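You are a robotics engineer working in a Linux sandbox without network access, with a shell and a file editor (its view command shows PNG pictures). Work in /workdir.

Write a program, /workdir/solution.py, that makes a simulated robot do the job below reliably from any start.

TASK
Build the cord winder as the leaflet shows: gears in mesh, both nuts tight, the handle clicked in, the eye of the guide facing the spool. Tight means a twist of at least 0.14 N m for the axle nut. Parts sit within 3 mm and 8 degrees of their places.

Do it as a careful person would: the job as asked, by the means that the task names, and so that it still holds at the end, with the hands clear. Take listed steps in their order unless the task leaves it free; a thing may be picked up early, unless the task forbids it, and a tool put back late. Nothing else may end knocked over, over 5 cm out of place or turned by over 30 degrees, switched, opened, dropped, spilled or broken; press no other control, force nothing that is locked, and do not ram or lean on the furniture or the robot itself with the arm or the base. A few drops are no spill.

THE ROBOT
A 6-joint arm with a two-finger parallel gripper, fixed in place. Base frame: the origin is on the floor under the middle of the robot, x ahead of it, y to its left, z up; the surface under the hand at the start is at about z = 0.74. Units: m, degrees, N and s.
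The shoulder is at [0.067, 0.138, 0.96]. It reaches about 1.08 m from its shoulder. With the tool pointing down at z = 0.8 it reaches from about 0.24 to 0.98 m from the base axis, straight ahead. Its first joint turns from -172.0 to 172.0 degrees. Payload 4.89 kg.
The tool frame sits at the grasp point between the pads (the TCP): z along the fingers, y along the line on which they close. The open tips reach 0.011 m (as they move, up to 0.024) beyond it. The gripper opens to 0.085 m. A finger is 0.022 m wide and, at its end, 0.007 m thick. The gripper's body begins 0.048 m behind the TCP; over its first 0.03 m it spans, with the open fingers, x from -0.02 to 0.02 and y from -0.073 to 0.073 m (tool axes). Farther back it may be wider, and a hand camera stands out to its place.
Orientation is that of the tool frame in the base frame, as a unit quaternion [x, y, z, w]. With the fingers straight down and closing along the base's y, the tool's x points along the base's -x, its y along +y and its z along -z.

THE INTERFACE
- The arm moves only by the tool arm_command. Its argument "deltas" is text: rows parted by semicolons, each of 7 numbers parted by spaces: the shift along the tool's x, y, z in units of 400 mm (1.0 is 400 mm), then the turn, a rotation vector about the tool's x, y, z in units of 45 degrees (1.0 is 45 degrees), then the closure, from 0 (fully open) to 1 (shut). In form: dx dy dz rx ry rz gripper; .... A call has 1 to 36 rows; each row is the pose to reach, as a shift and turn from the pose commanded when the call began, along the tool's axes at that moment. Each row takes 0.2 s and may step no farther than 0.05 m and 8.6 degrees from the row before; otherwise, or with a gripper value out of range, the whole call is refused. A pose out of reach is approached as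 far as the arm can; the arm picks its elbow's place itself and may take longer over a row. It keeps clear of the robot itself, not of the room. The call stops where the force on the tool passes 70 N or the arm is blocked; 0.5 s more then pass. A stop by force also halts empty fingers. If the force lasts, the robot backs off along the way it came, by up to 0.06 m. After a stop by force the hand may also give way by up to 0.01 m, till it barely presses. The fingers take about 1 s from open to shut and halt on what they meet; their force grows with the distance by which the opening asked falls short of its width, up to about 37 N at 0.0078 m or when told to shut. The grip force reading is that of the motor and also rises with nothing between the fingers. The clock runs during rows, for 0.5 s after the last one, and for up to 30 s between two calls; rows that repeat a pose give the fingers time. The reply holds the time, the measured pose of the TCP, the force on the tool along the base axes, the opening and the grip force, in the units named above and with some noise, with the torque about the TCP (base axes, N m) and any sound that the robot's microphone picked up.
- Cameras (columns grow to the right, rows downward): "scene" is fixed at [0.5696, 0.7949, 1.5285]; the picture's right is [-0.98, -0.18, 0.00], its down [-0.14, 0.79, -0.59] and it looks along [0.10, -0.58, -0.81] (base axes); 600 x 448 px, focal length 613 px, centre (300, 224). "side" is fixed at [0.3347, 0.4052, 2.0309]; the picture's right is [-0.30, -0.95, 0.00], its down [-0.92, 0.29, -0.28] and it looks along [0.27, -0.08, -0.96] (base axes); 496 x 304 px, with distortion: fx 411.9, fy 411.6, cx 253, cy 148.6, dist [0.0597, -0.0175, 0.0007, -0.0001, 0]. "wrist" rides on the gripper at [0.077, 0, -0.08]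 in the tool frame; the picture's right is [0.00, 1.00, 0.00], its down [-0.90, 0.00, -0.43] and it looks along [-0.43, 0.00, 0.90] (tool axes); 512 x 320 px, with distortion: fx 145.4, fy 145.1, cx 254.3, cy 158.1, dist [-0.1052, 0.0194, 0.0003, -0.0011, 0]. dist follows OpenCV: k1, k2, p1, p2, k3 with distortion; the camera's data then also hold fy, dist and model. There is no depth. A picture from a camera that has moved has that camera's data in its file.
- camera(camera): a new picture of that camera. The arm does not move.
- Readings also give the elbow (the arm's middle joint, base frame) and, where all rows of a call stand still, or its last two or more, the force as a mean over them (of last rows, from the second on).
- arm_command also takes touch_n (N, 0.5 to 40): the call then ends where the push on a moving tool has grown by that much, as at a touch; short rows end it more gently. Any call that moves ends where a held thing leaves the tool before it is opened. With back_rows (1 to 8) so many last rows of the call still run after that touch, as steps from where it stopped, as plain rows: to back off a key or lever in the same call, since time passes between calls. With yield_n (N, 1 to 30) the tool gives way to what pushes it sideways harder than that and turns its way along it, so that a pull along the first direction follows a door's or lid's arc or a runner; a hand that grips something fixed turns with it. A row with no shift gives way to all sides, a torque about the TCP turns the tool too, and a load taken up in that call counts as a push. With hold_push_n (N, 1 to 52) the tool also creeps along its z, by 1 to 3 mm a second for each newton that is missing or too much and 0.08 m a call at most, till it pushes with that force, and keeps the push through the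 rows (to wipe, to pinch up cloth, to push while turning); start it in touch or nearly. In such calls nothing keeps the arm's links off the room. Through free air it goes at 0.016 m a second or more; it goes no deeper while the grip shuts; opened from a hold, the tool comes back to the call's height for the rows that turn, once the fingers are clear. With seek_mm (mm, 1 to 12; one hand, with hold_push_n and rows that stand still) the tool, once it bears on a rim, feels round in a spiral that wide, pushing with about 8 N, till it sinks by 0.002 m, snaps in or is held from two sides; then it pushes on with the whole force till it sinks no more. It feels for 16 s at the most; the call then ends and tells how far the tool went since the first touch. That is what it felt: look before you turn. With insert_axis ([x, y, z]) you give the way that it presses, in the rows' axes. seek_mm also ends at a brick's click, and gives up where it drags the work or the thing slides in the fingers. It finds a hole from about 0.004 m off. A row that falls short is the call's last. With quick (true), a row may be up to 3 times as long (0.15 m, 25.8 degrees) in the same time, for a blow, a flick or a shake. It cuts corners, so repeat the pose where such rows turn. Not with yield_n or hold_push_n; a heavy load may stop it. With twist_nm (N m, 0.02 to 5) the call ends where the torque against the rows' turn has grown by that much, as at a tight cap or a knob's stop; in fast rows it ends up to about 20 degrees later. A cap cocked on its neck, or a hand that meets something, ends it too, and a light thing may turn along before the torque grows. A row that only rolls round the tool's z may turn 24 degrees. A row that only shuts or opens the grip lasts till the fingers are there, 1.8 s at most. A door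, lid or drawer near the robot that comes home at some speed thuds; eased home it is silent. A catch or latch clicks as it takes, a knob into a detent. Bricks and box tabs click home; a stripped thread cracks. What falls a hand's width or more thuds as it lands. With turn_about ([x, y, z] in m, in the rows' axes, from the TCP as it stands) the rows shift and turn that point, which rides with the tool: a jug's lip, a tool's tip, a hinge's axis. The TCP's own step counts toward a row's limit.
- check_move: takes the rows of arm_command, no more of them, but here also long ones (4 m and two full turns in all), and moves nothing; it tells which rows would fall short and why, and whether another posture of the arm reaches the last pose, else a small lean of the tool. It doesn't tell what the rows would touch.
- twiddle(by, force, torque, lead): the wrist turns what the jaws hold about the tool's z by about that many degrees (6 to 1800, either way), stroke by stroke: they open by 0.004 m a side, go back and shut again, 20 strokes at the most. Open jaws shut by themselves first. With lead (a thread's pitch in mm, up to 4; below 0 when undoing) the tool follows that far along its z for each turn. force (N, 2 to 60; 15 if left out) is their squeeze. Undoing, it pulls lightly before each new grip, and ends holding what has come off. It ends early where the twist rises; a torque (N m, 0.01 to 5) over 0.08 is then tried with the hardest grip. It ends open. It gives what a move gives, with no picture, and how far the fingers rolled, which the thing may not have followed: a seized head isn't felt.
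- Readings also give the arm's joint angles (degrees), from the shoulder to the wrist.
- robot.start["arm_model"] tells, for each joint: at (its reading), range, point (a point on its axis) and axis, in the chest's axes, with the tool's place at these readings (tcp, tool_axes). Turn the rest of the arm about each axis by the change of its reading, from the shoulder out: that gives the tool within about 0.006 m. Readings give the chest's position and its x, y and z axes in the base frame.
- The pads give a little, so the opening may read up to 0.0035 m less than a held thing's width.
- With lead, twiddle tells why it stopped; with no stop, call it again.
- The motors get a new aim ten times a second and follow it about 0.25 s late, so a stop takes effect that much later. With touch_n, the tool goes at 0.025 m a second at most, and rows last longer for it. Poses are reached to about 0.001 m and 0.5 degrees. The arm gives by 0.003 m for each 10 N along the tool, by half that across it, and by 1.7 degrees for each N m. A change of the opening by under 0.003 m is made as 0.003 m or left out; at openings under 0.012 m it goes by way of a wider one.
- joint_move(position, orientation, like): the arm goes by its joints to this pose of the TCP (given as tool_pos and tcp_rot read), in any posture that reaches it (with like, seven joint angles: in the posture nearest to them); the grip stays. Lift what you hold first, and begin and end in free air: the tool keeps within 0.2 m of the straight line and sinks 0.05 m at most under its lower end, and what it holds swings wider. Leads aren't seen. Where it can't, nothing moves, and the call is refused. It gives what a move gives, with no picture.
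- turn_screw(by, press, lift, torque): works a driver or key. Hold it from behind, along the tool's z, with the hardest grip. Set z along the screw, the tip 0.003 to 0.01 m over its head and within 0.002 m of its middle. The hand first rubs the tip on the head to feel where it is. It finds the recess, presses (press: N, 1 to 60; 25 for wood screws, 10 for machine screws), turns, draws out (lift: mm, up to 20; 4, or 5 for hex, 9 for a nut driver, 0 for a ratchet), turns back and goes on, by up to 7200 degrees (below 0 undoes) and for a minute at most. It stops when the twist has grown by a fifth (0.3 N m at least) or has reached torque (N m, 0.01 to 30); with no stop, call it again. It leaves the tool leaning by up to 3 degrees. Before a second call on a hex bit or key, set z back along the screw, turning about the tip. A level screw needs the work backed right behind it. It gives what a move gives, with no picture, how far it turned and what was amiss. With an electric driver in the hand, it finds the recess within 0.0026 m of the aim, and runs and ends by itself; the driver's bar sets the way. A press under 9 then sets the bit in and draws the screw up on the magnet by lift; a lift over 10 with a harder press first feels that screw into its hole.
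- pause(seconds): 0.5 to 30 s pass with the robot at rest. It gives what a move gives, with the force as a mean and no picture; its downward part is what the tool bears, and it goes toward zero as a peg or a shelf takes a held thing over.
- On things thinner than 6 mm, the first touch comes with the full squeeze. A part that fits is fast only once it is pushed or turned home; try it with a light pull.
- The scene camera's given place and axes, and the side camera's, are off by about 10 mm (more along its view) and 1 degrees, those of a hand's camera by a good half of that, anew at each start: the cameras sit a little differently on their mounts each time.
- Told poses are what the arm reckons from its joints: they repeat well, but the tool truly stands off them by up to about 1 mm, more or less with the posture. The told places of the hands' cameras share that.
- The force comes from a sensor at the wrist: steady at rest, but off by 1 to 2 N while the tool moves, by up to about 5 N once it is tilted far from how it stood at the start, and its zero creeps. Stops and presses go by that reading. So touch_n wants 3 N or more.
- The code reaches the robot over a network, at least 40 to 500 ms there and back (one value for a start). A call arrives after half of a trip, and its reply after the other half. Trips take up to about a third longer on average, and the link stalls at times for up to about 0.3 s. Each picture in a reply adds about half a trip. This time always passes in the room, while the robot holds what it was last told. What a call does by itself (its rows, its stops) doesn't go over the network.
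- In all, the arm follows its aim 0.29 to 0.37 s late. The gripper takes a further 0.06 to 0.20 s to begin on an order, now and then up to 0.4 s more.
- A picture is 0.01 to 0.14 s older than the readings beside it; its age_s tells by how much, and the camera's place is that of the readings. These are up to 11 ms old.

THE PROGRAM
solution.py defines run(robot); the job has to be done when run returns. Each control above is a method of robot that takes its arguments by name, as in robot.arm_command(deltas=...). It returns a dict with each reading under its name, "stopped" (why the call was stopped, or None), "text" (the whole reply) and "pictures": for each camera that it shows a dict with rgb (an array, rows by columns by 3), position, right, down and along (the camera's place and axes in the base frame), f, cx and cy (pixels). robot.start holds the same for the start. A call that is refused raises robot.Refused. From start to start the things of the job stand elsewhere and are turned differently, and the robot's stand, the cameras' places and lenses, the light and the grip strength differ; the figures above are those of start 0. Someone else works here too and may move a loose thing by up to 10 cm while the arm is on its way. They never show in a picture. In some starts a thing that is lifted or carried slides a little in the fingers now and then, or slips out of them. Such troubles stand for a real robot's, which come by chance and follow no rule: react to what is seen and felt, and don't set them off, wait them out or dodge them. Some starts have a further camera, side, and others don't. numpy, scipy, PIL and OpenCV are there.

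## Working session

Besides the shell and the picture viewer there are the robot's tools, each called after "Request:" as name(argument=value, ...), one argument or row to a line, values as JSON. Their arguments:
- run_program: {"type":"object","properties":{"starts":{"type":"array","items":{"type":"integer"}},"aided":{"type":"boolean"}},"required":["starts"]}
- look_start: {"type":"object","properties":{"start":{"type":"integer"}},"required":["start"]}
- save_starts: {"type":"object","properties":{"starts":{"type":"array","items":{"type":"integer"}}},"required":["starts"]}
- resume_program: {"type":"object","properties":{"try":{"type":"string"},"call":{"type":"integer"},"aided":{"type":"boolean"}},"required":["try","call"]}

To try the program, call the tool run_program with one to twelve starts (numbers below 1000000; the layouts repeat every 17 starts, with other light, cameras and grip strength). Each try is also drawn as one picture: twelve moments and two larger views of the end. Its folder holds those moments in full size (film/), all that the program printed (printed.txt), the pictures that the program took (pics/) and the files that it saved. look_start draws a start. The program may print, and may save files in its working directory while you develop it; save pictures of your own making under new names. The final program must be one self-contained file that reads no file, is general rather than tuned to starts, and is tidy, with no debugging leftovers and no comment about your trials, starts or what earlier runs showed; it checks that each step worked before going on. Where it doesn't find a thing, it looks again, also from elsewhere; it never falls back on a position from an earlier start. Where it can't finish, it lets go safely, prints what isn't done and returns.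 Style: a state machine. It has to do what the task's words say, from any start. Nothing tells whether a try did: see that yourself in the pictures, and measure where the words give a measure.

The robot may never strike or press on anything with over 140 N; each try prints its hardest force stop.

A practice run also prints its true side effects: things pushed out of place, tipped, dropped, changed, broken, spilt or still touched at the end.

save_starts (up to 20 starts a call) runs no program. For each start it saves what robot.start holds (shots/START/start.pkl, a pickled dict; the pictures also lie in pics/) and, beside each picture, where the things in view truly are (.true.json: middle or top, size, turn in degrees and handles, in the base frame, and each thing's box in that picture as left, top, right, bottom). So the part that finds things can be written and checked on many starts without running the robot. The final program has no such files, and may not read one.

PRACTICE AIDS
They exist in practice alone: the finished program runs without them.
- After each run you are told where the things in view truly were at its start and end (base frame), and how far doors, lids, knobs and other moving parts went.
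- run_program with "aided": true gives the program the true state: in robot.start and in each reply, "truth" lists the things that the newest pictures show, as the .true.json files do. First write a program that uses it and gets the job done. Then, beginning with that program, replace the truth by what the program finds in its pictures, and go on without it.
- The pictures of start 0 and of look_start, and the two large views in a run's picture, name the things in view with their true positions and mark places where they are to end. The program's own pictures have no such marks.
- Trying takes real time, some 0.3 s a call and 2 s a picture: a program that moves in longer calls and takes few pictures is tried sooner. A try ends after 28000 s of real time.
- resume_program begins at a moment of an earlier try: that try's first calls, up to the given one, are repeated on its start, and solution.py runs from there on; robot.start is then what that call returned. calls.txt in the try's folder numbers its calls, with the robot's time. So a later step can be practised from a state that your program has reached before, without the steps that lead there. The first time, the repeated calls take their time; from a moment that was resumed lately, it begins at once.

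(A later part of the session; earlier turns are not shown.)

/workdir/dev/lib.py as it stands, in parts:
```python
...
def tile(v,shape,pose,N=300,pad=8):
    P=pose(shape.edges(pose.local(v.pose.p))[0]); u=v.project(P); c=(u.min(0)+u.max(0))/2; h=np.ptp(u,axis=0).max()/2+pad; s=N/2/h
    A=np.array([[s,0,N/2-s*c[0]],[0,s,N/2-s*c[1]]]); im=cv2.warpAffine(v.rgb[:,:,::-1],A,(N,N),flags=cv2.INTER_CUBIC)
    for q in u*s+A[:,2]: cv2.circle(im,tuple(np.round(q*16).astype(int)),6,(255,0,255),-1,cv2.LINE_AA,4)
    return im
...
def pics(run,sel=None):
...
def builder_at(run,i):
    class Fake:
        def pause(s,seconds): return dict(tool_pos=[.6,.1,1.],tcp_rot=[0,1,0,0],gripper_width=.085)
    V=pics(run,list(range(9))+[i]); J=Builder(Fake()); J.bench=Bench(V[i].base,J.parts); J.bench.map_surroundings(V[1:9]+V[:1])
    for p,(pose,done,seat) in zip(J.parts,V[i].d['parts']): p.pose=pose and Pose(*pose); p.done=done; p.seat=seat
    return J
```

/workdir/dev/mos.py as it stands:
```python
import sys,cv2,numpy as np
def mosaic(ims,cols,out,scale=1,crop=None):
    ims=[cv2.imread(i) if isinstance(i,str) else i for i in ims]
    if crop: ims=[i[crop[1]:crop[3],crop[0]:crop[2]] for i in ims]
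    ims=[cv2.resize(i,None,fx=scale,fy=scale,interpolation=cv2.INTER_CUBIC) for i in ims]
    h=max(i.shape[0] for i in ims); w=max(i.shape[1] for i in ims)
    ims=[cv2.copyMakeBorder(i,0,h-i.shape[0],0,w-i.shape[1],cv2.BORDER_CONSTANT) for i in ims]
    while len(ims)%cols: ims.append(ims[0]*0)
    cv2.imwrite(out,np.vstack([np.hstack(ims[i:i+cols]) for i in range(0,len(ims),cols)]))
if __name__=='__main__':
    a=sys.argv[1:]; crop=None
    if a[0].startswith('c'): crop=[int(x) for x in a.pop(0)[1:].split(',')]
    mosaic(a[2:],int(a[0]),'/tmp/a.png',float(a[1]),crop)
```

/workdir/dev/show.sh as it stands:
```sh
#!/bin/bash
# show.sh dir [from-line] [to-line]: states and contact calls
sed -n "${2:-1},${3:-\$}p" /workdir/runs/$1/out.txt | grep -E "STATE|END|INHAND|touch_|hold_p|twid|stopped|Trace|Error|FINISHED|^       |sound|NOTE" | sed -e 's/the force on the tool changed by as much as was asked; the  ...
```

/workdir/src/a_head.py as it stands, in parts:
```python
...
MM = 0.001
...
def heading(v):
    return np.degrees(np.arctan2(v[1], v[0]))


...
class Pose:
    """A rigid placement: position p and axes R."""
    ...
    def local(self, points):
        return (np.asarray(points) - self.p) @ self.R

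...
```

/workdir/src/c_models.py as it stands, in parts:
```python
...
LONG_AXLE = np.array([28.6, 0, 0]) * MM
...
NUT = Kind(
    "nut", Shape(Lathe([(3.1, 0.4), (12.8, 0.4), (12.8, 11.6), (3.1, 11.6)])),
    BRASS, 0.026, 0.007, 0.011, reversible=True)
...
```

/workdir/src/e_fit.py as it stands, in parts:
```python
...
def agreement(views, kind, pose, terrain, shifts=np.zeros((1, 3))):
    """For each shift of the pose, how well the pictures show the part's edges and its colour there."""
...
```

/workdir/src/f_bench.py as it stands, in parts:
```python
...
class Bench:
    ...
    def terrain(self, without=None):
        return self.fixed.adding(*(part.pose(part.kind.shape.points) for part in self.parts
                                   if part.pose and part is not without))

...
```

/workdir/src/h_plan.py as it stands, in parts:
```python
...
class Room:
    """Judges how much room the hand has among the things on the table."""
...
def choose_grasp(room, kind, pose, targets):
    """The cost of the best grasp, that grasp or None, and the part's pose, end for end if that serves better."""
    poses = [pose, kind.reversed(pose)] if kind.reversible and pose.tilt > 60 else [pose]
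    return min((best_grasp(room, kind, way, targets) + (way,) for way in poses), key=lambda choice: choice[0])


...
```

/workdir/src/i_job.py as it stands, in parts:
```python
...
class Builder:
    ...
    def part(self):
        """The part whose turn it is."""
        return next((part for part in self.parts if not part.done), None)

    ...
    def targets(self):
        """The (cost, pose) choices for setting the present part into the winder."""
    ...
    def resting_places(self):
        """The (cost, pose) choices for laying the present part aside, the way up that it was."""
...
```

```bash
cd /workdir/dev; export OMP_NUM_THREADS=1 OPENBLAS_NUM_THREADS=1; python - <<'EOF'
from lib import *
I=[46,47,48,49,50,51,53,54]
V=pics('011_start52',I); b=V[50].base
T=[tile(V[i],NUT.shape,Pose(b(LONG_AXLE+[0,0,.0685 if i<48 else .0655 if i<50 else .0625])),N=256,pad=22) for i in I]
cv2.imwrite('/tmp/a.png',np.vstack([np.hstack(T[:4]),np.hstack(T[4:])]))
J=builder_at('011_start52',50); t=J.bench.terrain(J.part)
for a in (46,48,50,53):
    r=np.arange(-3,13,1.5)[:,None]*Z*MM; print(a,agreement(V[a:a+2],NUT,Pose(b(J.part.seat)),t,r))
EOF
cd ..; W=230 dev/show.sh 011_start55 | grep -v "^   [a-z]" | sed -n '/advance \[nut on the long/,/tighten/p'; W=230 dev/show.sh 011_start60 | grep -v "^   [a-z]" | sed -n '/advance \[small/,$p' | head -24
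```

```text
46 [0.3  0.35 0.42 0.48 0.55 0.61 0.65 0.64 0.6  0.55 0.49]
48 [0.34 0.41 0.45 0.51 0.56 0.59 0.59 0.58 0.56 0.54 0.51]
50 [0.38 0.45 0.48 0.49 0.49 0.5  0.5  0.48 0.44 0.39 0.35]
53 [0.49 0.55 0.6  0.61 0.62 0.59 0.57 0.55 0.54 0.5  0.45]
STATE advance [nut on the long axle] call 131 t374 pic 35 => cpu0.0 at[312.4 81.3 -17.1] tilt37 err[0.5 0.6 1.7] ttilt36
STATE locate [nut on the long axle] call 131 t374 pic 35 => cpu0.6 at[312.3 80.3 -17.7] tilt34 err[0.2 0.3 1.3] ttilt36
STATE pick [nut on the long axle] call 139 t386 pic 37
   #144 t396 arm_ deltas=12 touch_=5 p[323. 77.9 6.9] tilt17 roll43 F[-0.6 0.8 -0.1] w38.4 
   #146 t398 arm_ deltas=3 p[322.7 77.6 26.3] tilt17 roll43 F[ 0.1 0.5 -0.9] w0.0 stopped in row 3: the held thing left the tool; the commanded pose is now the measured one => cpu1.9 at[312.3 80.3 -17.7] tilt34 err[-0.8 4.3 1.3] t
STATE recover [nut on the long axle] call 146 t398 pic 38 => cpu0.0 None
STATE survey [nut on the long axle] call 148 t402 pic 38 => cpu5.5 at[316.7 76.5 -22.2] tilt0 err[ 0.3 0.6 -2.2] ttilt31
STATE locate [nut on the long axle] call 163 t420 pic 43 => cpu0.6 at[313.6 76.4 -18.3] tilt30 err[0.2 0.4 0.9] ttilt31
STATE pick [nut on the long axle] call 170 t435 pic 45
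   #175 t445 arm_ deltas=12 touch_=5 p[322.2 73.8 5.9] tilt17 roll43 F[ 0.2 0.8 -0.3] w38.0  => cpu2.1 at[313.6 76.4 -18.3] tilt30 err[ 0.2 0.4 -18.1] ttilt32
STATE insert [nut on the long axle] call 177 t448 pic 46
   INHAND True change[-0. -0.1 0.1] 0.0deg before: at[28.8 0.2 87.6] tilt1 err[ 0.5 -0.1 0.6] ttilt2 after: at[28.8 0. 87.7] tilt1 err[ 0.5 -0.2 0.8] ttilt2
   #182 t456 arm_ deltas=5 touch_=5 p[28.4 -6.2 94.5] tilt35 roll5 F[ 0.8 0.5 -0.2] w25.5 stopped in row 5: TOUCH => cpu0.2 at[28.5 -0.9 69. ] tilt0 err[ 0.2 -0.2 1. ] ttilt0
STATE verify [nut on the long axle] call 184 t458 pic 47 => cpu0.3 at[28.8 0.6 67.8] tilt0 err[ 0.5 1.4 -0.2] ttilt0
STATE tighten [nut on the long axle] call 189 t464 pic 49
STATE advance [small gear] call 44 t94 pic 15 => cpu0.0 at[316.8 -56.7 -17.3] tilt15 err[-0.8 0.9 2.3] ttilt16
STATE locate [small gear] call 44 t94 pic 15 => cpu2.0 at[316.7 -56.9 -17.4] tilt16 err[-0.7 0.7 2.1] ttilt16
STATE pick [small gear] call 49 t101 pic 17
   #54 t113 arm_ deltas=12 touch_=5 p[333. -59.3 40.9] tilt16 roll68 F[-0.7 -0.2 1.2] w30.4  => cpu0.8 at[316.7 -56.9 -17.4] tilt16 err[-3.7 0.7 1.1] ttilt7
STATE insert [small gear] call 56 t116 pic 18
   INHAND False change[0. 0. 0.] 0.0deg before: at[32.4 1.6 89.2] tilt1 err[-8.1 -7.2 19.9] ttilt19 after: at[32.4 1.6 89.2] tilt1 err[-8.1 -7.2 19.9] ttilt19 => cpu0.2 at[316.7 -56.9 -17.4] tilt16 err[285.3 -66.5 -87.9] ttilt19
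STATE set_down [small gear] call 59 t121 pic 19
   #60 t123 arm_ deltas=4 p[ 27.5 -6.7 146.5] tilt0 roll8 F[ 0.2 -0.5 0.1] w0.0 stopped in row 1: the held thing left the tool; the commanded pose is now the measured one => cpu0.3 at[ 2. -118. -24.] tilt0 err[-115.9 -186.6 -0.3] 
STATE recover [small gear] call 60 t123 pic 19 => cpu0.0 None
STATE verify [small gear] call 62 t126 pic 19 => cpu0.3 None
STATE survey [small gear] call 67 t133 pic 21 => cpu8.6 None
STATE survey [small gear] call 82 t153 pic 26 => cpu11.2 None
STATE survey [small gear] call 98 t184 pic 33 => cpu6.5 None
STATE survey [small gear] call 113 t216 pic 38 => cpu12.5 None
STATE survey [small gear] call 129 t244 pic 45 => cpu6.0 None
STATE survey [small gear] call 144 t276 pic 50 => cpu8.1 None
STATE survey [small gear] call 160 t303 pic 57 => cpu9.0 None
STATE survey [small gear] call 175 t330 pic 62 => cpu10.9 None
STATE survey [small gear] call 191 t363 pic 69 => cpu8.3 None
STATE survey [small gear] call 206 t394 pic 74 => cpu11.6 None
STATE survey [small gear] call 222 t425 pic 81 => cpu8.4 None
STATE survey [small gear] call 237 t458 pic 86 => cpu11.4 None
  FINISHED ['small gear', 'spool', 'nut on the short axle', 'nut on the long axle', 'handle', 'guide'] t 503.0 cpu 144 MB 188
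```

View /tmp/a.png

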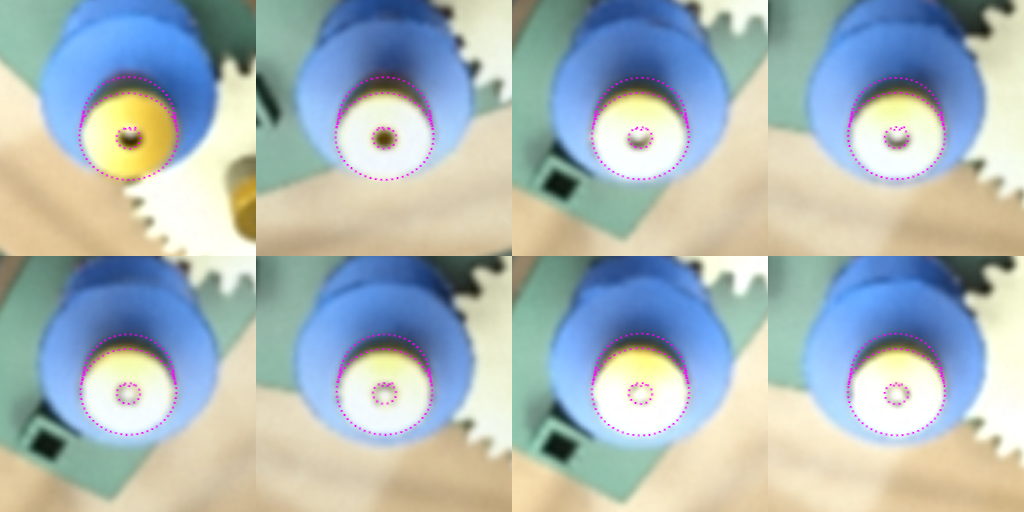

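```bash
cd /workdir; grep -E "^   #(5[3-9]|60) " runs/011_start60/out.txt | cut -c1-170; echo; grep -E "^   #(14[4-6]|17[5-7]) " runs/011_start55/out.txt | cut -c1-170; echo; grep -A9 "STATE pick \[small" runs/011_start65/out.txt | cut -c1-170 | tail -6; cd dev; export OMP_NUM_THREADS=1 OPENBLAS_NUM_THREADS=1; python - <<'EOF'
from lib import *
I=[15,16,17,18,19,20]
V=pics('011_start60',I)
cv2.imwrite('/tmp/a.png',np.vstack([np.hstack([V[i].rgb for i in r]) for r in ((15,16),(17,18),(19,20))])[:,:,::-1])
for i in (16,18,19): print([(t['name'],t['centre'],t.get('tilt')) for t in V[i].truth if 'small' in t['name'] or 'board' in t['name']])
EOF
```

```text
   #53 t110 arm_ deltas=1 p[345.2 -60.   84.1] tilt16 roll67 F[-0.3  0.2  0.7] w30.4 
   #54 t113 arm_ deltas=12 touch_=5 p[333.  -59.3  40.9] tilt16 roll68 F[-0.7 -0.2  1.2] w30.4 
   #55 t114 arm_ deltas=1 p[333.  -59.3  41. ] tilt16 roll68 F[-0.7 -0.4  1.6] w18.0 
   #56 t116 arm_ deltas=3 p[333.1 -59.2  60.7] tilt16 roll68 F[-0.4  0.   0.7] w18.0 
   #57 t118 arm_ deltas=4 p[333.1 -59.4 147.2] tilt16 roll68 F[-0.4  0.7  0. ] w18.0 
   #58 t121 arm_ deltas=13 p[ 31.1   1.1 149.9] tilt1 roll7 F[ 0.9 -9.1  4.2] w18.8 
   #60 t123 arm_ deltas=4 p[ 27.5  -6.7 146.5] tilt0 roll8 F[ 0.2 -0.5  0.1] w0.0 stopped in row 1: the held thing left the tool; the commanded pose is now the measured o

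   #144 t396 arm_ deltas=12 touch_=5 p[323.   77.9   6.9] tilt17 roll43 F[-0.6  0.8 -0.1] w38.4 
   #145 t397 arm_ deltas=1 p[323.   77.8   6.9] tilt17 roll43 F[-0.6  0.6  0.1] w25.5 
   #146 t398 arm_ deltas=3 p[322.7  77.6  26.3] tilt17 roll43 F[ 0.1  0.5 -0.9] w0.0 stopped in row 3: the held thing left the tool; the commanded pose is now the measure
   #175 t445 arm_ deltas=12 touch_=5 p[322.2  73.8   5.9] tilt17 roll43 F[ 0.2  0.8 -0.3] w38.0 
   #176 t447 arm_ deltas=1 p[322.3  73.6   6.2] tilt17 roll43 F[ 0.3  0.7 -0.1] w25.5 
   #177 t448 arm_ deltas=3 p[322.5  73.6  25.9] tilt17 roll43 F[-0.1  1.2 -1.2] w25.5 

   #55 t120 arm_ deltas=12 touch_=5 p[193.7 -76.6  41.7] tilt18 roll-13 F[ 0.7 -0.3  0.5] w30.8 
   #56 t121 arm_ deltas=1 p[193.7 -76.6  41.7] tilt18 roll-13 F[ 0.7 -0.8  1. ] w17.6 
   #57 t123 arm_ deltas=3 p[194.3 -76.   61.1] tilt18 roll-13 F[ 0.5 -0.3 -0.5] w17.6 
  END pick cpu0.8 at[194.1 -57.3 -16.2] tilt18 err[  0.2  -0.7 -17.1] ttilt19
STATE insert [small gear] call 57 t123 pic 18
   #58 t125 arm_ deltas=4 p[193.8 -76.6 147.3] tilt18 roll-13 F[ 1.  -0.9 -0.9] w17.6 
[('small gear', [0.639, -0.075, 0.777], 16), ('winder board', [0.737, 0.25, 0.751], 0)]
[('small gear', [0.706, 0.211, 0.867], 19), ('winder board', [0.737, 0.25, 0.751], 0)]
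[('small gear', [0.766, 0.133, 0.774], 125), ('winder board', [0.737, 0.25, 0.751], 0)]
```

View /tmp/a.png

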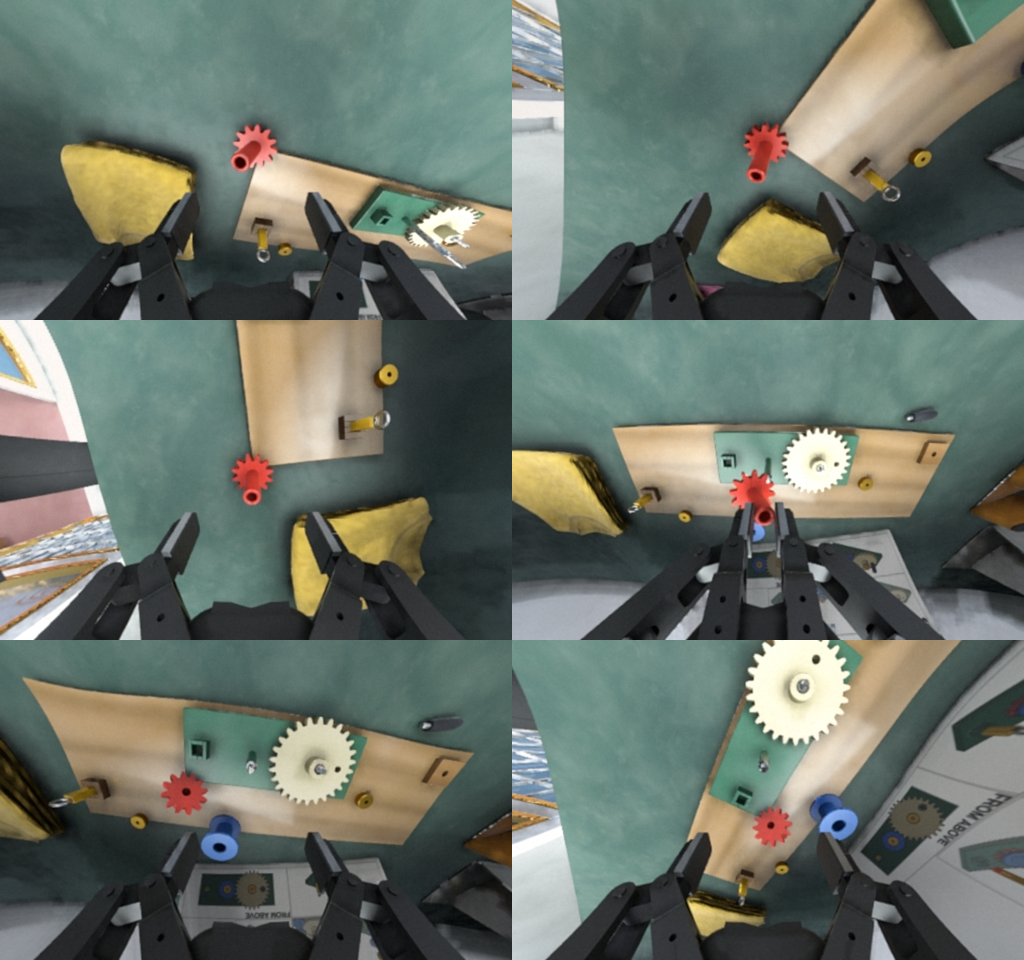

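```bash
cd /workdir; W=230 dev/show.sh 011_start56 | grep -v "^   [a-z]" | sed -n '/advance \[handle/,$p' | head -14;  W=230 dev/show.sh 011_start55 | grep -v "^   [a-z]" | sed -n '/advance \[handle/,/advance \[guide/p'; grep -h "hold_p" runs/011_*/out.txt | cut -c1-200
```

```text
STATE advance [handle] call 182 t586 pic 45 => cpu0.6 at[-372.5 -86.7 -16.6] tilt90 err[ 0. -0.6 -0.2] ttilt90
STATE locate [handle] call 187 t593 pic 47 => cpu0.5 at[-372.6 -86.5 -16.6] tilt90 err[-0.2 -0.5 -0.2] ttilt90
STATE pick [handle] call 193 t602 pic 49
   #198 t611 arm_ deltas=12 touch_=5 p[-377.6 -55.3 1. ] tilt0 roll22 F[ 0.2 -0.2 0.4] w28.4  => cpu1.5 at[-372.6 -86.5 -16.6] tilt90 err[ 0.8 0.5 -20.2] ttilt90
STATE set_down [handle] call 200 t614 pic 50
   #204 t623 arm_ deltas=8 touch_=4 p[ 1.4 -113.8 0.8] tilt0 roll38 F[ 0. -0.1 0.5] w16.7 stopped in row 6: TOUCH => cpu2.3 at[ -17.3 -138.5 -15.6] tilt90 err[-0.7 0.6 1.8] ttilt90
STATE locate [handle] call 206 t626 pic 50 => cpu0.7 at[ -16.9 -139.7 -16.6] tilt90 err[-0.3 -0.5 0.8] ttilt90
STATE pick [handle] call 211 t631 pic 52
   #216 t641 arm_ deltas=12 touch_=5 p[ 1.8 -113.9 1.2] tilt0 roll38 F[ 0.2 -0.2 0.2] w28.8  => cpu2.2 at[ -16.9 -139.7 -16.6] tilt90 err[ -0.3 -0.5 -19.2] ttilt90
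STATE set_down [handle] call 218 t644 pic 53
   #221 t651 arm_ deltas=8 touch_=4 p[ 1.8 -112.9 1.1] tilt0 roll38 F[-0.6 0.2 1. ] w16.4 stopped in row 7: TOUCH => cpu3.2 at[ -17.3 -138.5 -15.6] tilt90 err[-0.7 -0.4 1.8] ttilt90
STATE locate [handle] call 223 t654 pic 53 => cpu0.7 at[ -17.2 -138.5 -16.6] tilt90 err[-0.5 -0.3 0.8] ttilt90
STATE pick [handle] call 228 t658 pic 55
   #233 t669 arm_ deltas=12 touch_=5 p[ 2.1 -112.2 0.9] tilt0 roll38 F[ 0.2 -0.1 -0.1] w29.2  => cpu2.1 at[ -17.2 -138.5 -16.6] tilt90 err[ -0.5 -0.3 -20.2] ttilt90
STATE advance [handle] call 203 t647 pic 51 => cpu0.6 at[-83.7 189.5 -23.6] tilt43 err[19.2 -4.2 12.3] ttilt90
STATE locate [handle] call 210 t654 pic 53 => cpu0.5 at[-129.7 172.8 -16.6] tilt90 err[0.7 1. 1.4] ttilt90
STATE locate [handle] call 216 t662 pic 55 => cpu0.8 at[-129.7 172.3 -16.6] tilt90 err[0.6 1. 1.4] ttilt90
STATE pick [handle] call 222 t670 pic 57
   #227 t682 arm_ deltas=12 touch_=5 p[-103.9 167. -2.3] tilt15 roll-2 F[-0.6 0. -0.2] w61.2  => cpu2.1 at[-129.7 172.3 -16.6] tilt90 err[ 0.6 1. -18.6] ttilt90
STATE set_down [handle] call 229 t685 pic 58
   #233 t693 arm_ deltas=8 touch_=4 p[ 3.8 -128.8 -2.2] tilt15 roll-7 F[-0.8 0.7 -0.1] w48.6 stopped in row 7: TOUCH => cpu0.3 at[ -22.8 -124.3 -15.6] tilt90 err[0.7 0.5 2.4] ttilt90
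STATE locate [handle] call 235 t695 pic 58 => cpu0.5 at[ -22.7 -124.2 -16.6] tilt90 err[0.8 0.8 1.4] ttilt90
STATE pick [handle] call 240 t701 pic 60
   #246 t712 arm_ deltas=12 touch_=5 p[ 18.3 -113.7 1. ] tilt50 roll49 F[-2.3 2.3 -1.2] w28.9  => cpu0.6 at[ -22.7 -124.2 -16.6] tilt90 err[ 0.8 0.8 -18.6] ttilt90
STATE insert [handle] call 248 t715 pic 61
   INHAND True change[0.9 0.2 1.4] 0.0deg before: at[-81.8 -0.6 22.2] tilt0 err[-1. -0. -0.3] ttilt1 after: at[-81. -0.5 23.5] tilt0 err[-0.2 0.1 1.1] ttilt1
   #254 t725 arm_ deltas=6 touch_=5 p[-99.7 -5.4 43.1] tilt40 roll108 F[ 1.4 -1.4 2. ] w16.7 stopped in row 6: TOUCH => cpu0.2 at[-81.7 -0.8 2.1] tilt0 err[-0.1 -0. 0.6] ttilt0
STATE verify [handle] call 256 t728 pic 62 => cpu0.4 at[-81.8 -0.1 2.9] tilt0 err[-0.1 0.6 1.4] ttilt0
STATE press [handle] call 261 t734 pic 64
   #264 t739 arm_ deltas=7 touch_=5 p[-81.6 0.3 74.3] tilt0 roll0 F[-0.7 0.6 1.1] w0.0 stopped in row 7: TOUCH
   #265 t742 arm_ deltas=10 hold_p=25 insert=[0.0, 0.0, 1.0] p[-81.8 0.2 72.8] tilt0 roll0 F[-6.9 -1.7 26.1] w0.0 heard: snap => cpu0.1 at[-81.8 -0.1 2.9] tilt0 err[-0.1 0.6 2.4] ttilt0
STATE verify [handle] call 267 t744 pic 64 => cpu0.3 at[-81.6 -0.4 1. ] tilt0 err[0.1 0.3 0.5] ttilt0
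STATE advance [guide] call 272 t749 pic 66 => cpu0.0 at[270.3 79.5 -16. ] tilt0 err[0.9 0.5 1.1] ttilt0
   #148 t403 arm_ deltas=3 hold_p=10 insert=[-0.0, 0.0, 1.0] seek_m=4 p[28.4 -0.3 93.6] tilt1 roll-3 F[0.1 0.6 0.4] w25.2 the tool went since the first touch: [-0.0002, -0.0001, -0.0001] / stopped in 
   #196 t644 arm_ deltas=3 hold_p=10 insert=[-0.82, 0.0, 0.57] seek_m=4 p[-99.9   0.1  37.9] tilt55 roll-41 F[ 2.9  1.4 13. ] w16.7 the tool went since the first touch: [0.0, -0.0022, -0.0016]
   #210 t664 arm_ deltas=10 hold_p=25 insert=[0.0, 0.0, 1.0] p[-81.    1.1  72.9] tilt0 roll-0 F[-5.3 -2.9 23.4] w0.0 heard: snap
   #265 t742 arm_ deltas=10 hold_p=25 insert=[0.0, 0.0, 1.0] p[-81.8   0.2  72.8] tilt0 roll0 F[-6.9 -1.7 26.1] w0.0 heard: snap
   #86 t147 arm_ deltas=3 hold_p=10 insert=[-0.0, 0.0, 1.0] seek_m=4 p[28.7 -1.4 64.7] tilt0 roll-1 F[1.4 0.6 0.6] w53.3 the tool went since the first touch: [-0.0017, -0.0005, -0.0001] / stopped in r
   #86 t157 arm_ deltas=3 hold_p=10 insert=[0.0, -0.0, 1.0] seek_m=4 p[27.5  0.8 64.3] tilt0 roll-4 F[0.4 0.2 0.4] w53.6 the tool went since the first touch: [0.0, 0.0019, -0.0002] / stopped in row 3:
   #227 t674 arm_ deltas=3 hold_p=10 insert=[-0.82, -0.0, 0.57] seek_m=4 p[-97.8  -4.5  37.9] tilt55 roll-59 F[0.4 1.1 9.2] w16.8 the tool went since the first touch: [0.001, -0.0035, -0.0016]
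   #239 t692 arm_ deltas=10 hold_p=25 insert=[0.0, 0.0, 1.0] p[-80.7   0.7  73.5] tilt0 roll0 F[-5.  -2.1 25.2] w0.0 heard: snap
   #87 t181 arm_ deltas=3 hold_p=10 insert=[-0.0, 0.0, 1.0] seek_m=4 p[29.1 -0.7 64.6] tilt1 roll3 F[1.4 0.3 0.7] w53.2 the tool went since the first touch: [-0.0011, -0.0004, -0.0001] / stopped in ro
   #183 t502 arm_ deltas=3 hold_p=10 insert=[0.57, -0.0, 0.82] seek_m=4 p[ 28.3 -12.5  91.7] tilt36 roll7 F[ 2.4 -1.   0.6] w25.5 the tool went since the first touch: [-0.0015, 0.0001, -0.0061] / stop
   #241 t760 arm_ deltas=10 hold_p=25 insert=[0.0, 0.0, 1.0] p[-81.    2.   74.1] tilt0 roll-0 F[-2.8  0.1 25.7] w0.0 
   #243 t764 arm_ deltas=10 hold_p=38 insert=[0.01, 0.0, 1.0] p[-81.1   1.7  72.8] tilt0 roll-0 F[-6.9  0.  38.4] w0.0 heard: snap
```

```bash
cd /workdir/dev; export OMP_NUM_THREADS=1 OPENBLAS_NUM_THREADS=1; python - <<'EOF'
from lib import *
import time
J=builder_at('011_start56',52); p=J.part; b=J.bench.base; room=Room(J.bench,p)
print([(q.name,(b.local(q.pose.p)*1e3).round()) for q in J.parts if q.pose])
for c,pl in J.resting_places()[:16]:
    t0=time.process_time(); r=choose_grasp(room,p.kind,pl,J.targets()); print(c,b.local(pl.p)*1e3,round(heading(pl.axis)),round(r[0],1),round(time.process_time()-t0,1))
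h=J.bench.terrain().heights; im=np.clip((h-.74)*1500,0,255).astype(np.uint8); im=np.dstack([im,im,np.maximum(im,J.bench.clutter*np.uint8(150))]); cv2.imwrite('/tmp/a.png',im)
EOF
```

```text
[('large gear', array([-48.,  -0.,   0.])), ('small gear', array([29.,  0.,  0.])), ('spool', array([29.,  0., 10.])), ('nut on the short axle', array([-48.,  -0.,  28.])), ('nut on the long axle', array([29.,  0., 62.])), ('handle', array([ -17., -140.,  -17.])), ('guide', array([269.,  80., -16.]))]
0 [ -17.32 -138.54  -15.6 ] -37 28.2 1.8
0 [   1.69 -143.36  -15.6 ] 8 inf 1.4
0 [  18.54 -133.32  -15.6 ] 53 6.1 0.6
0 [  23.36 -114.31  -15.6 ] 98 5.3 0.4
0 [ 13.32 -97.46 -15.6 ] 143 5.6 0.4
0 [ -5.69 -92.64 -15.6 ] -172 9.0 1.2
0 [ -22.54 -102.68  -15.6 ] -127 8.6 1.6
0 [ -27.36 -121.69  -15.6 ] -82 5.3 0.3
1 [  42.68 -138.54  -15.6 ] -37 8.0 1.4
1 [  61.69 -143.36  -15.6 ] 8 inf 1.4
1 [  78.54 -133.32  -15.6 ] 53 12.2 1.7
1 [  83.36 -114.31  -15.6 ] 98 5.3 0.4
1 [ 73.32 -97.46 -15.6 ] 143 5.8 0.5
1 [ 54.31 -92.64 -15.6 ] -172 8.2 1.1
1 [  37.46 -102.68  -15.6 ] -127 8.3 1.5
1 [  32.64 -121.69  -15.6 ] -82 5.3 0.4
```

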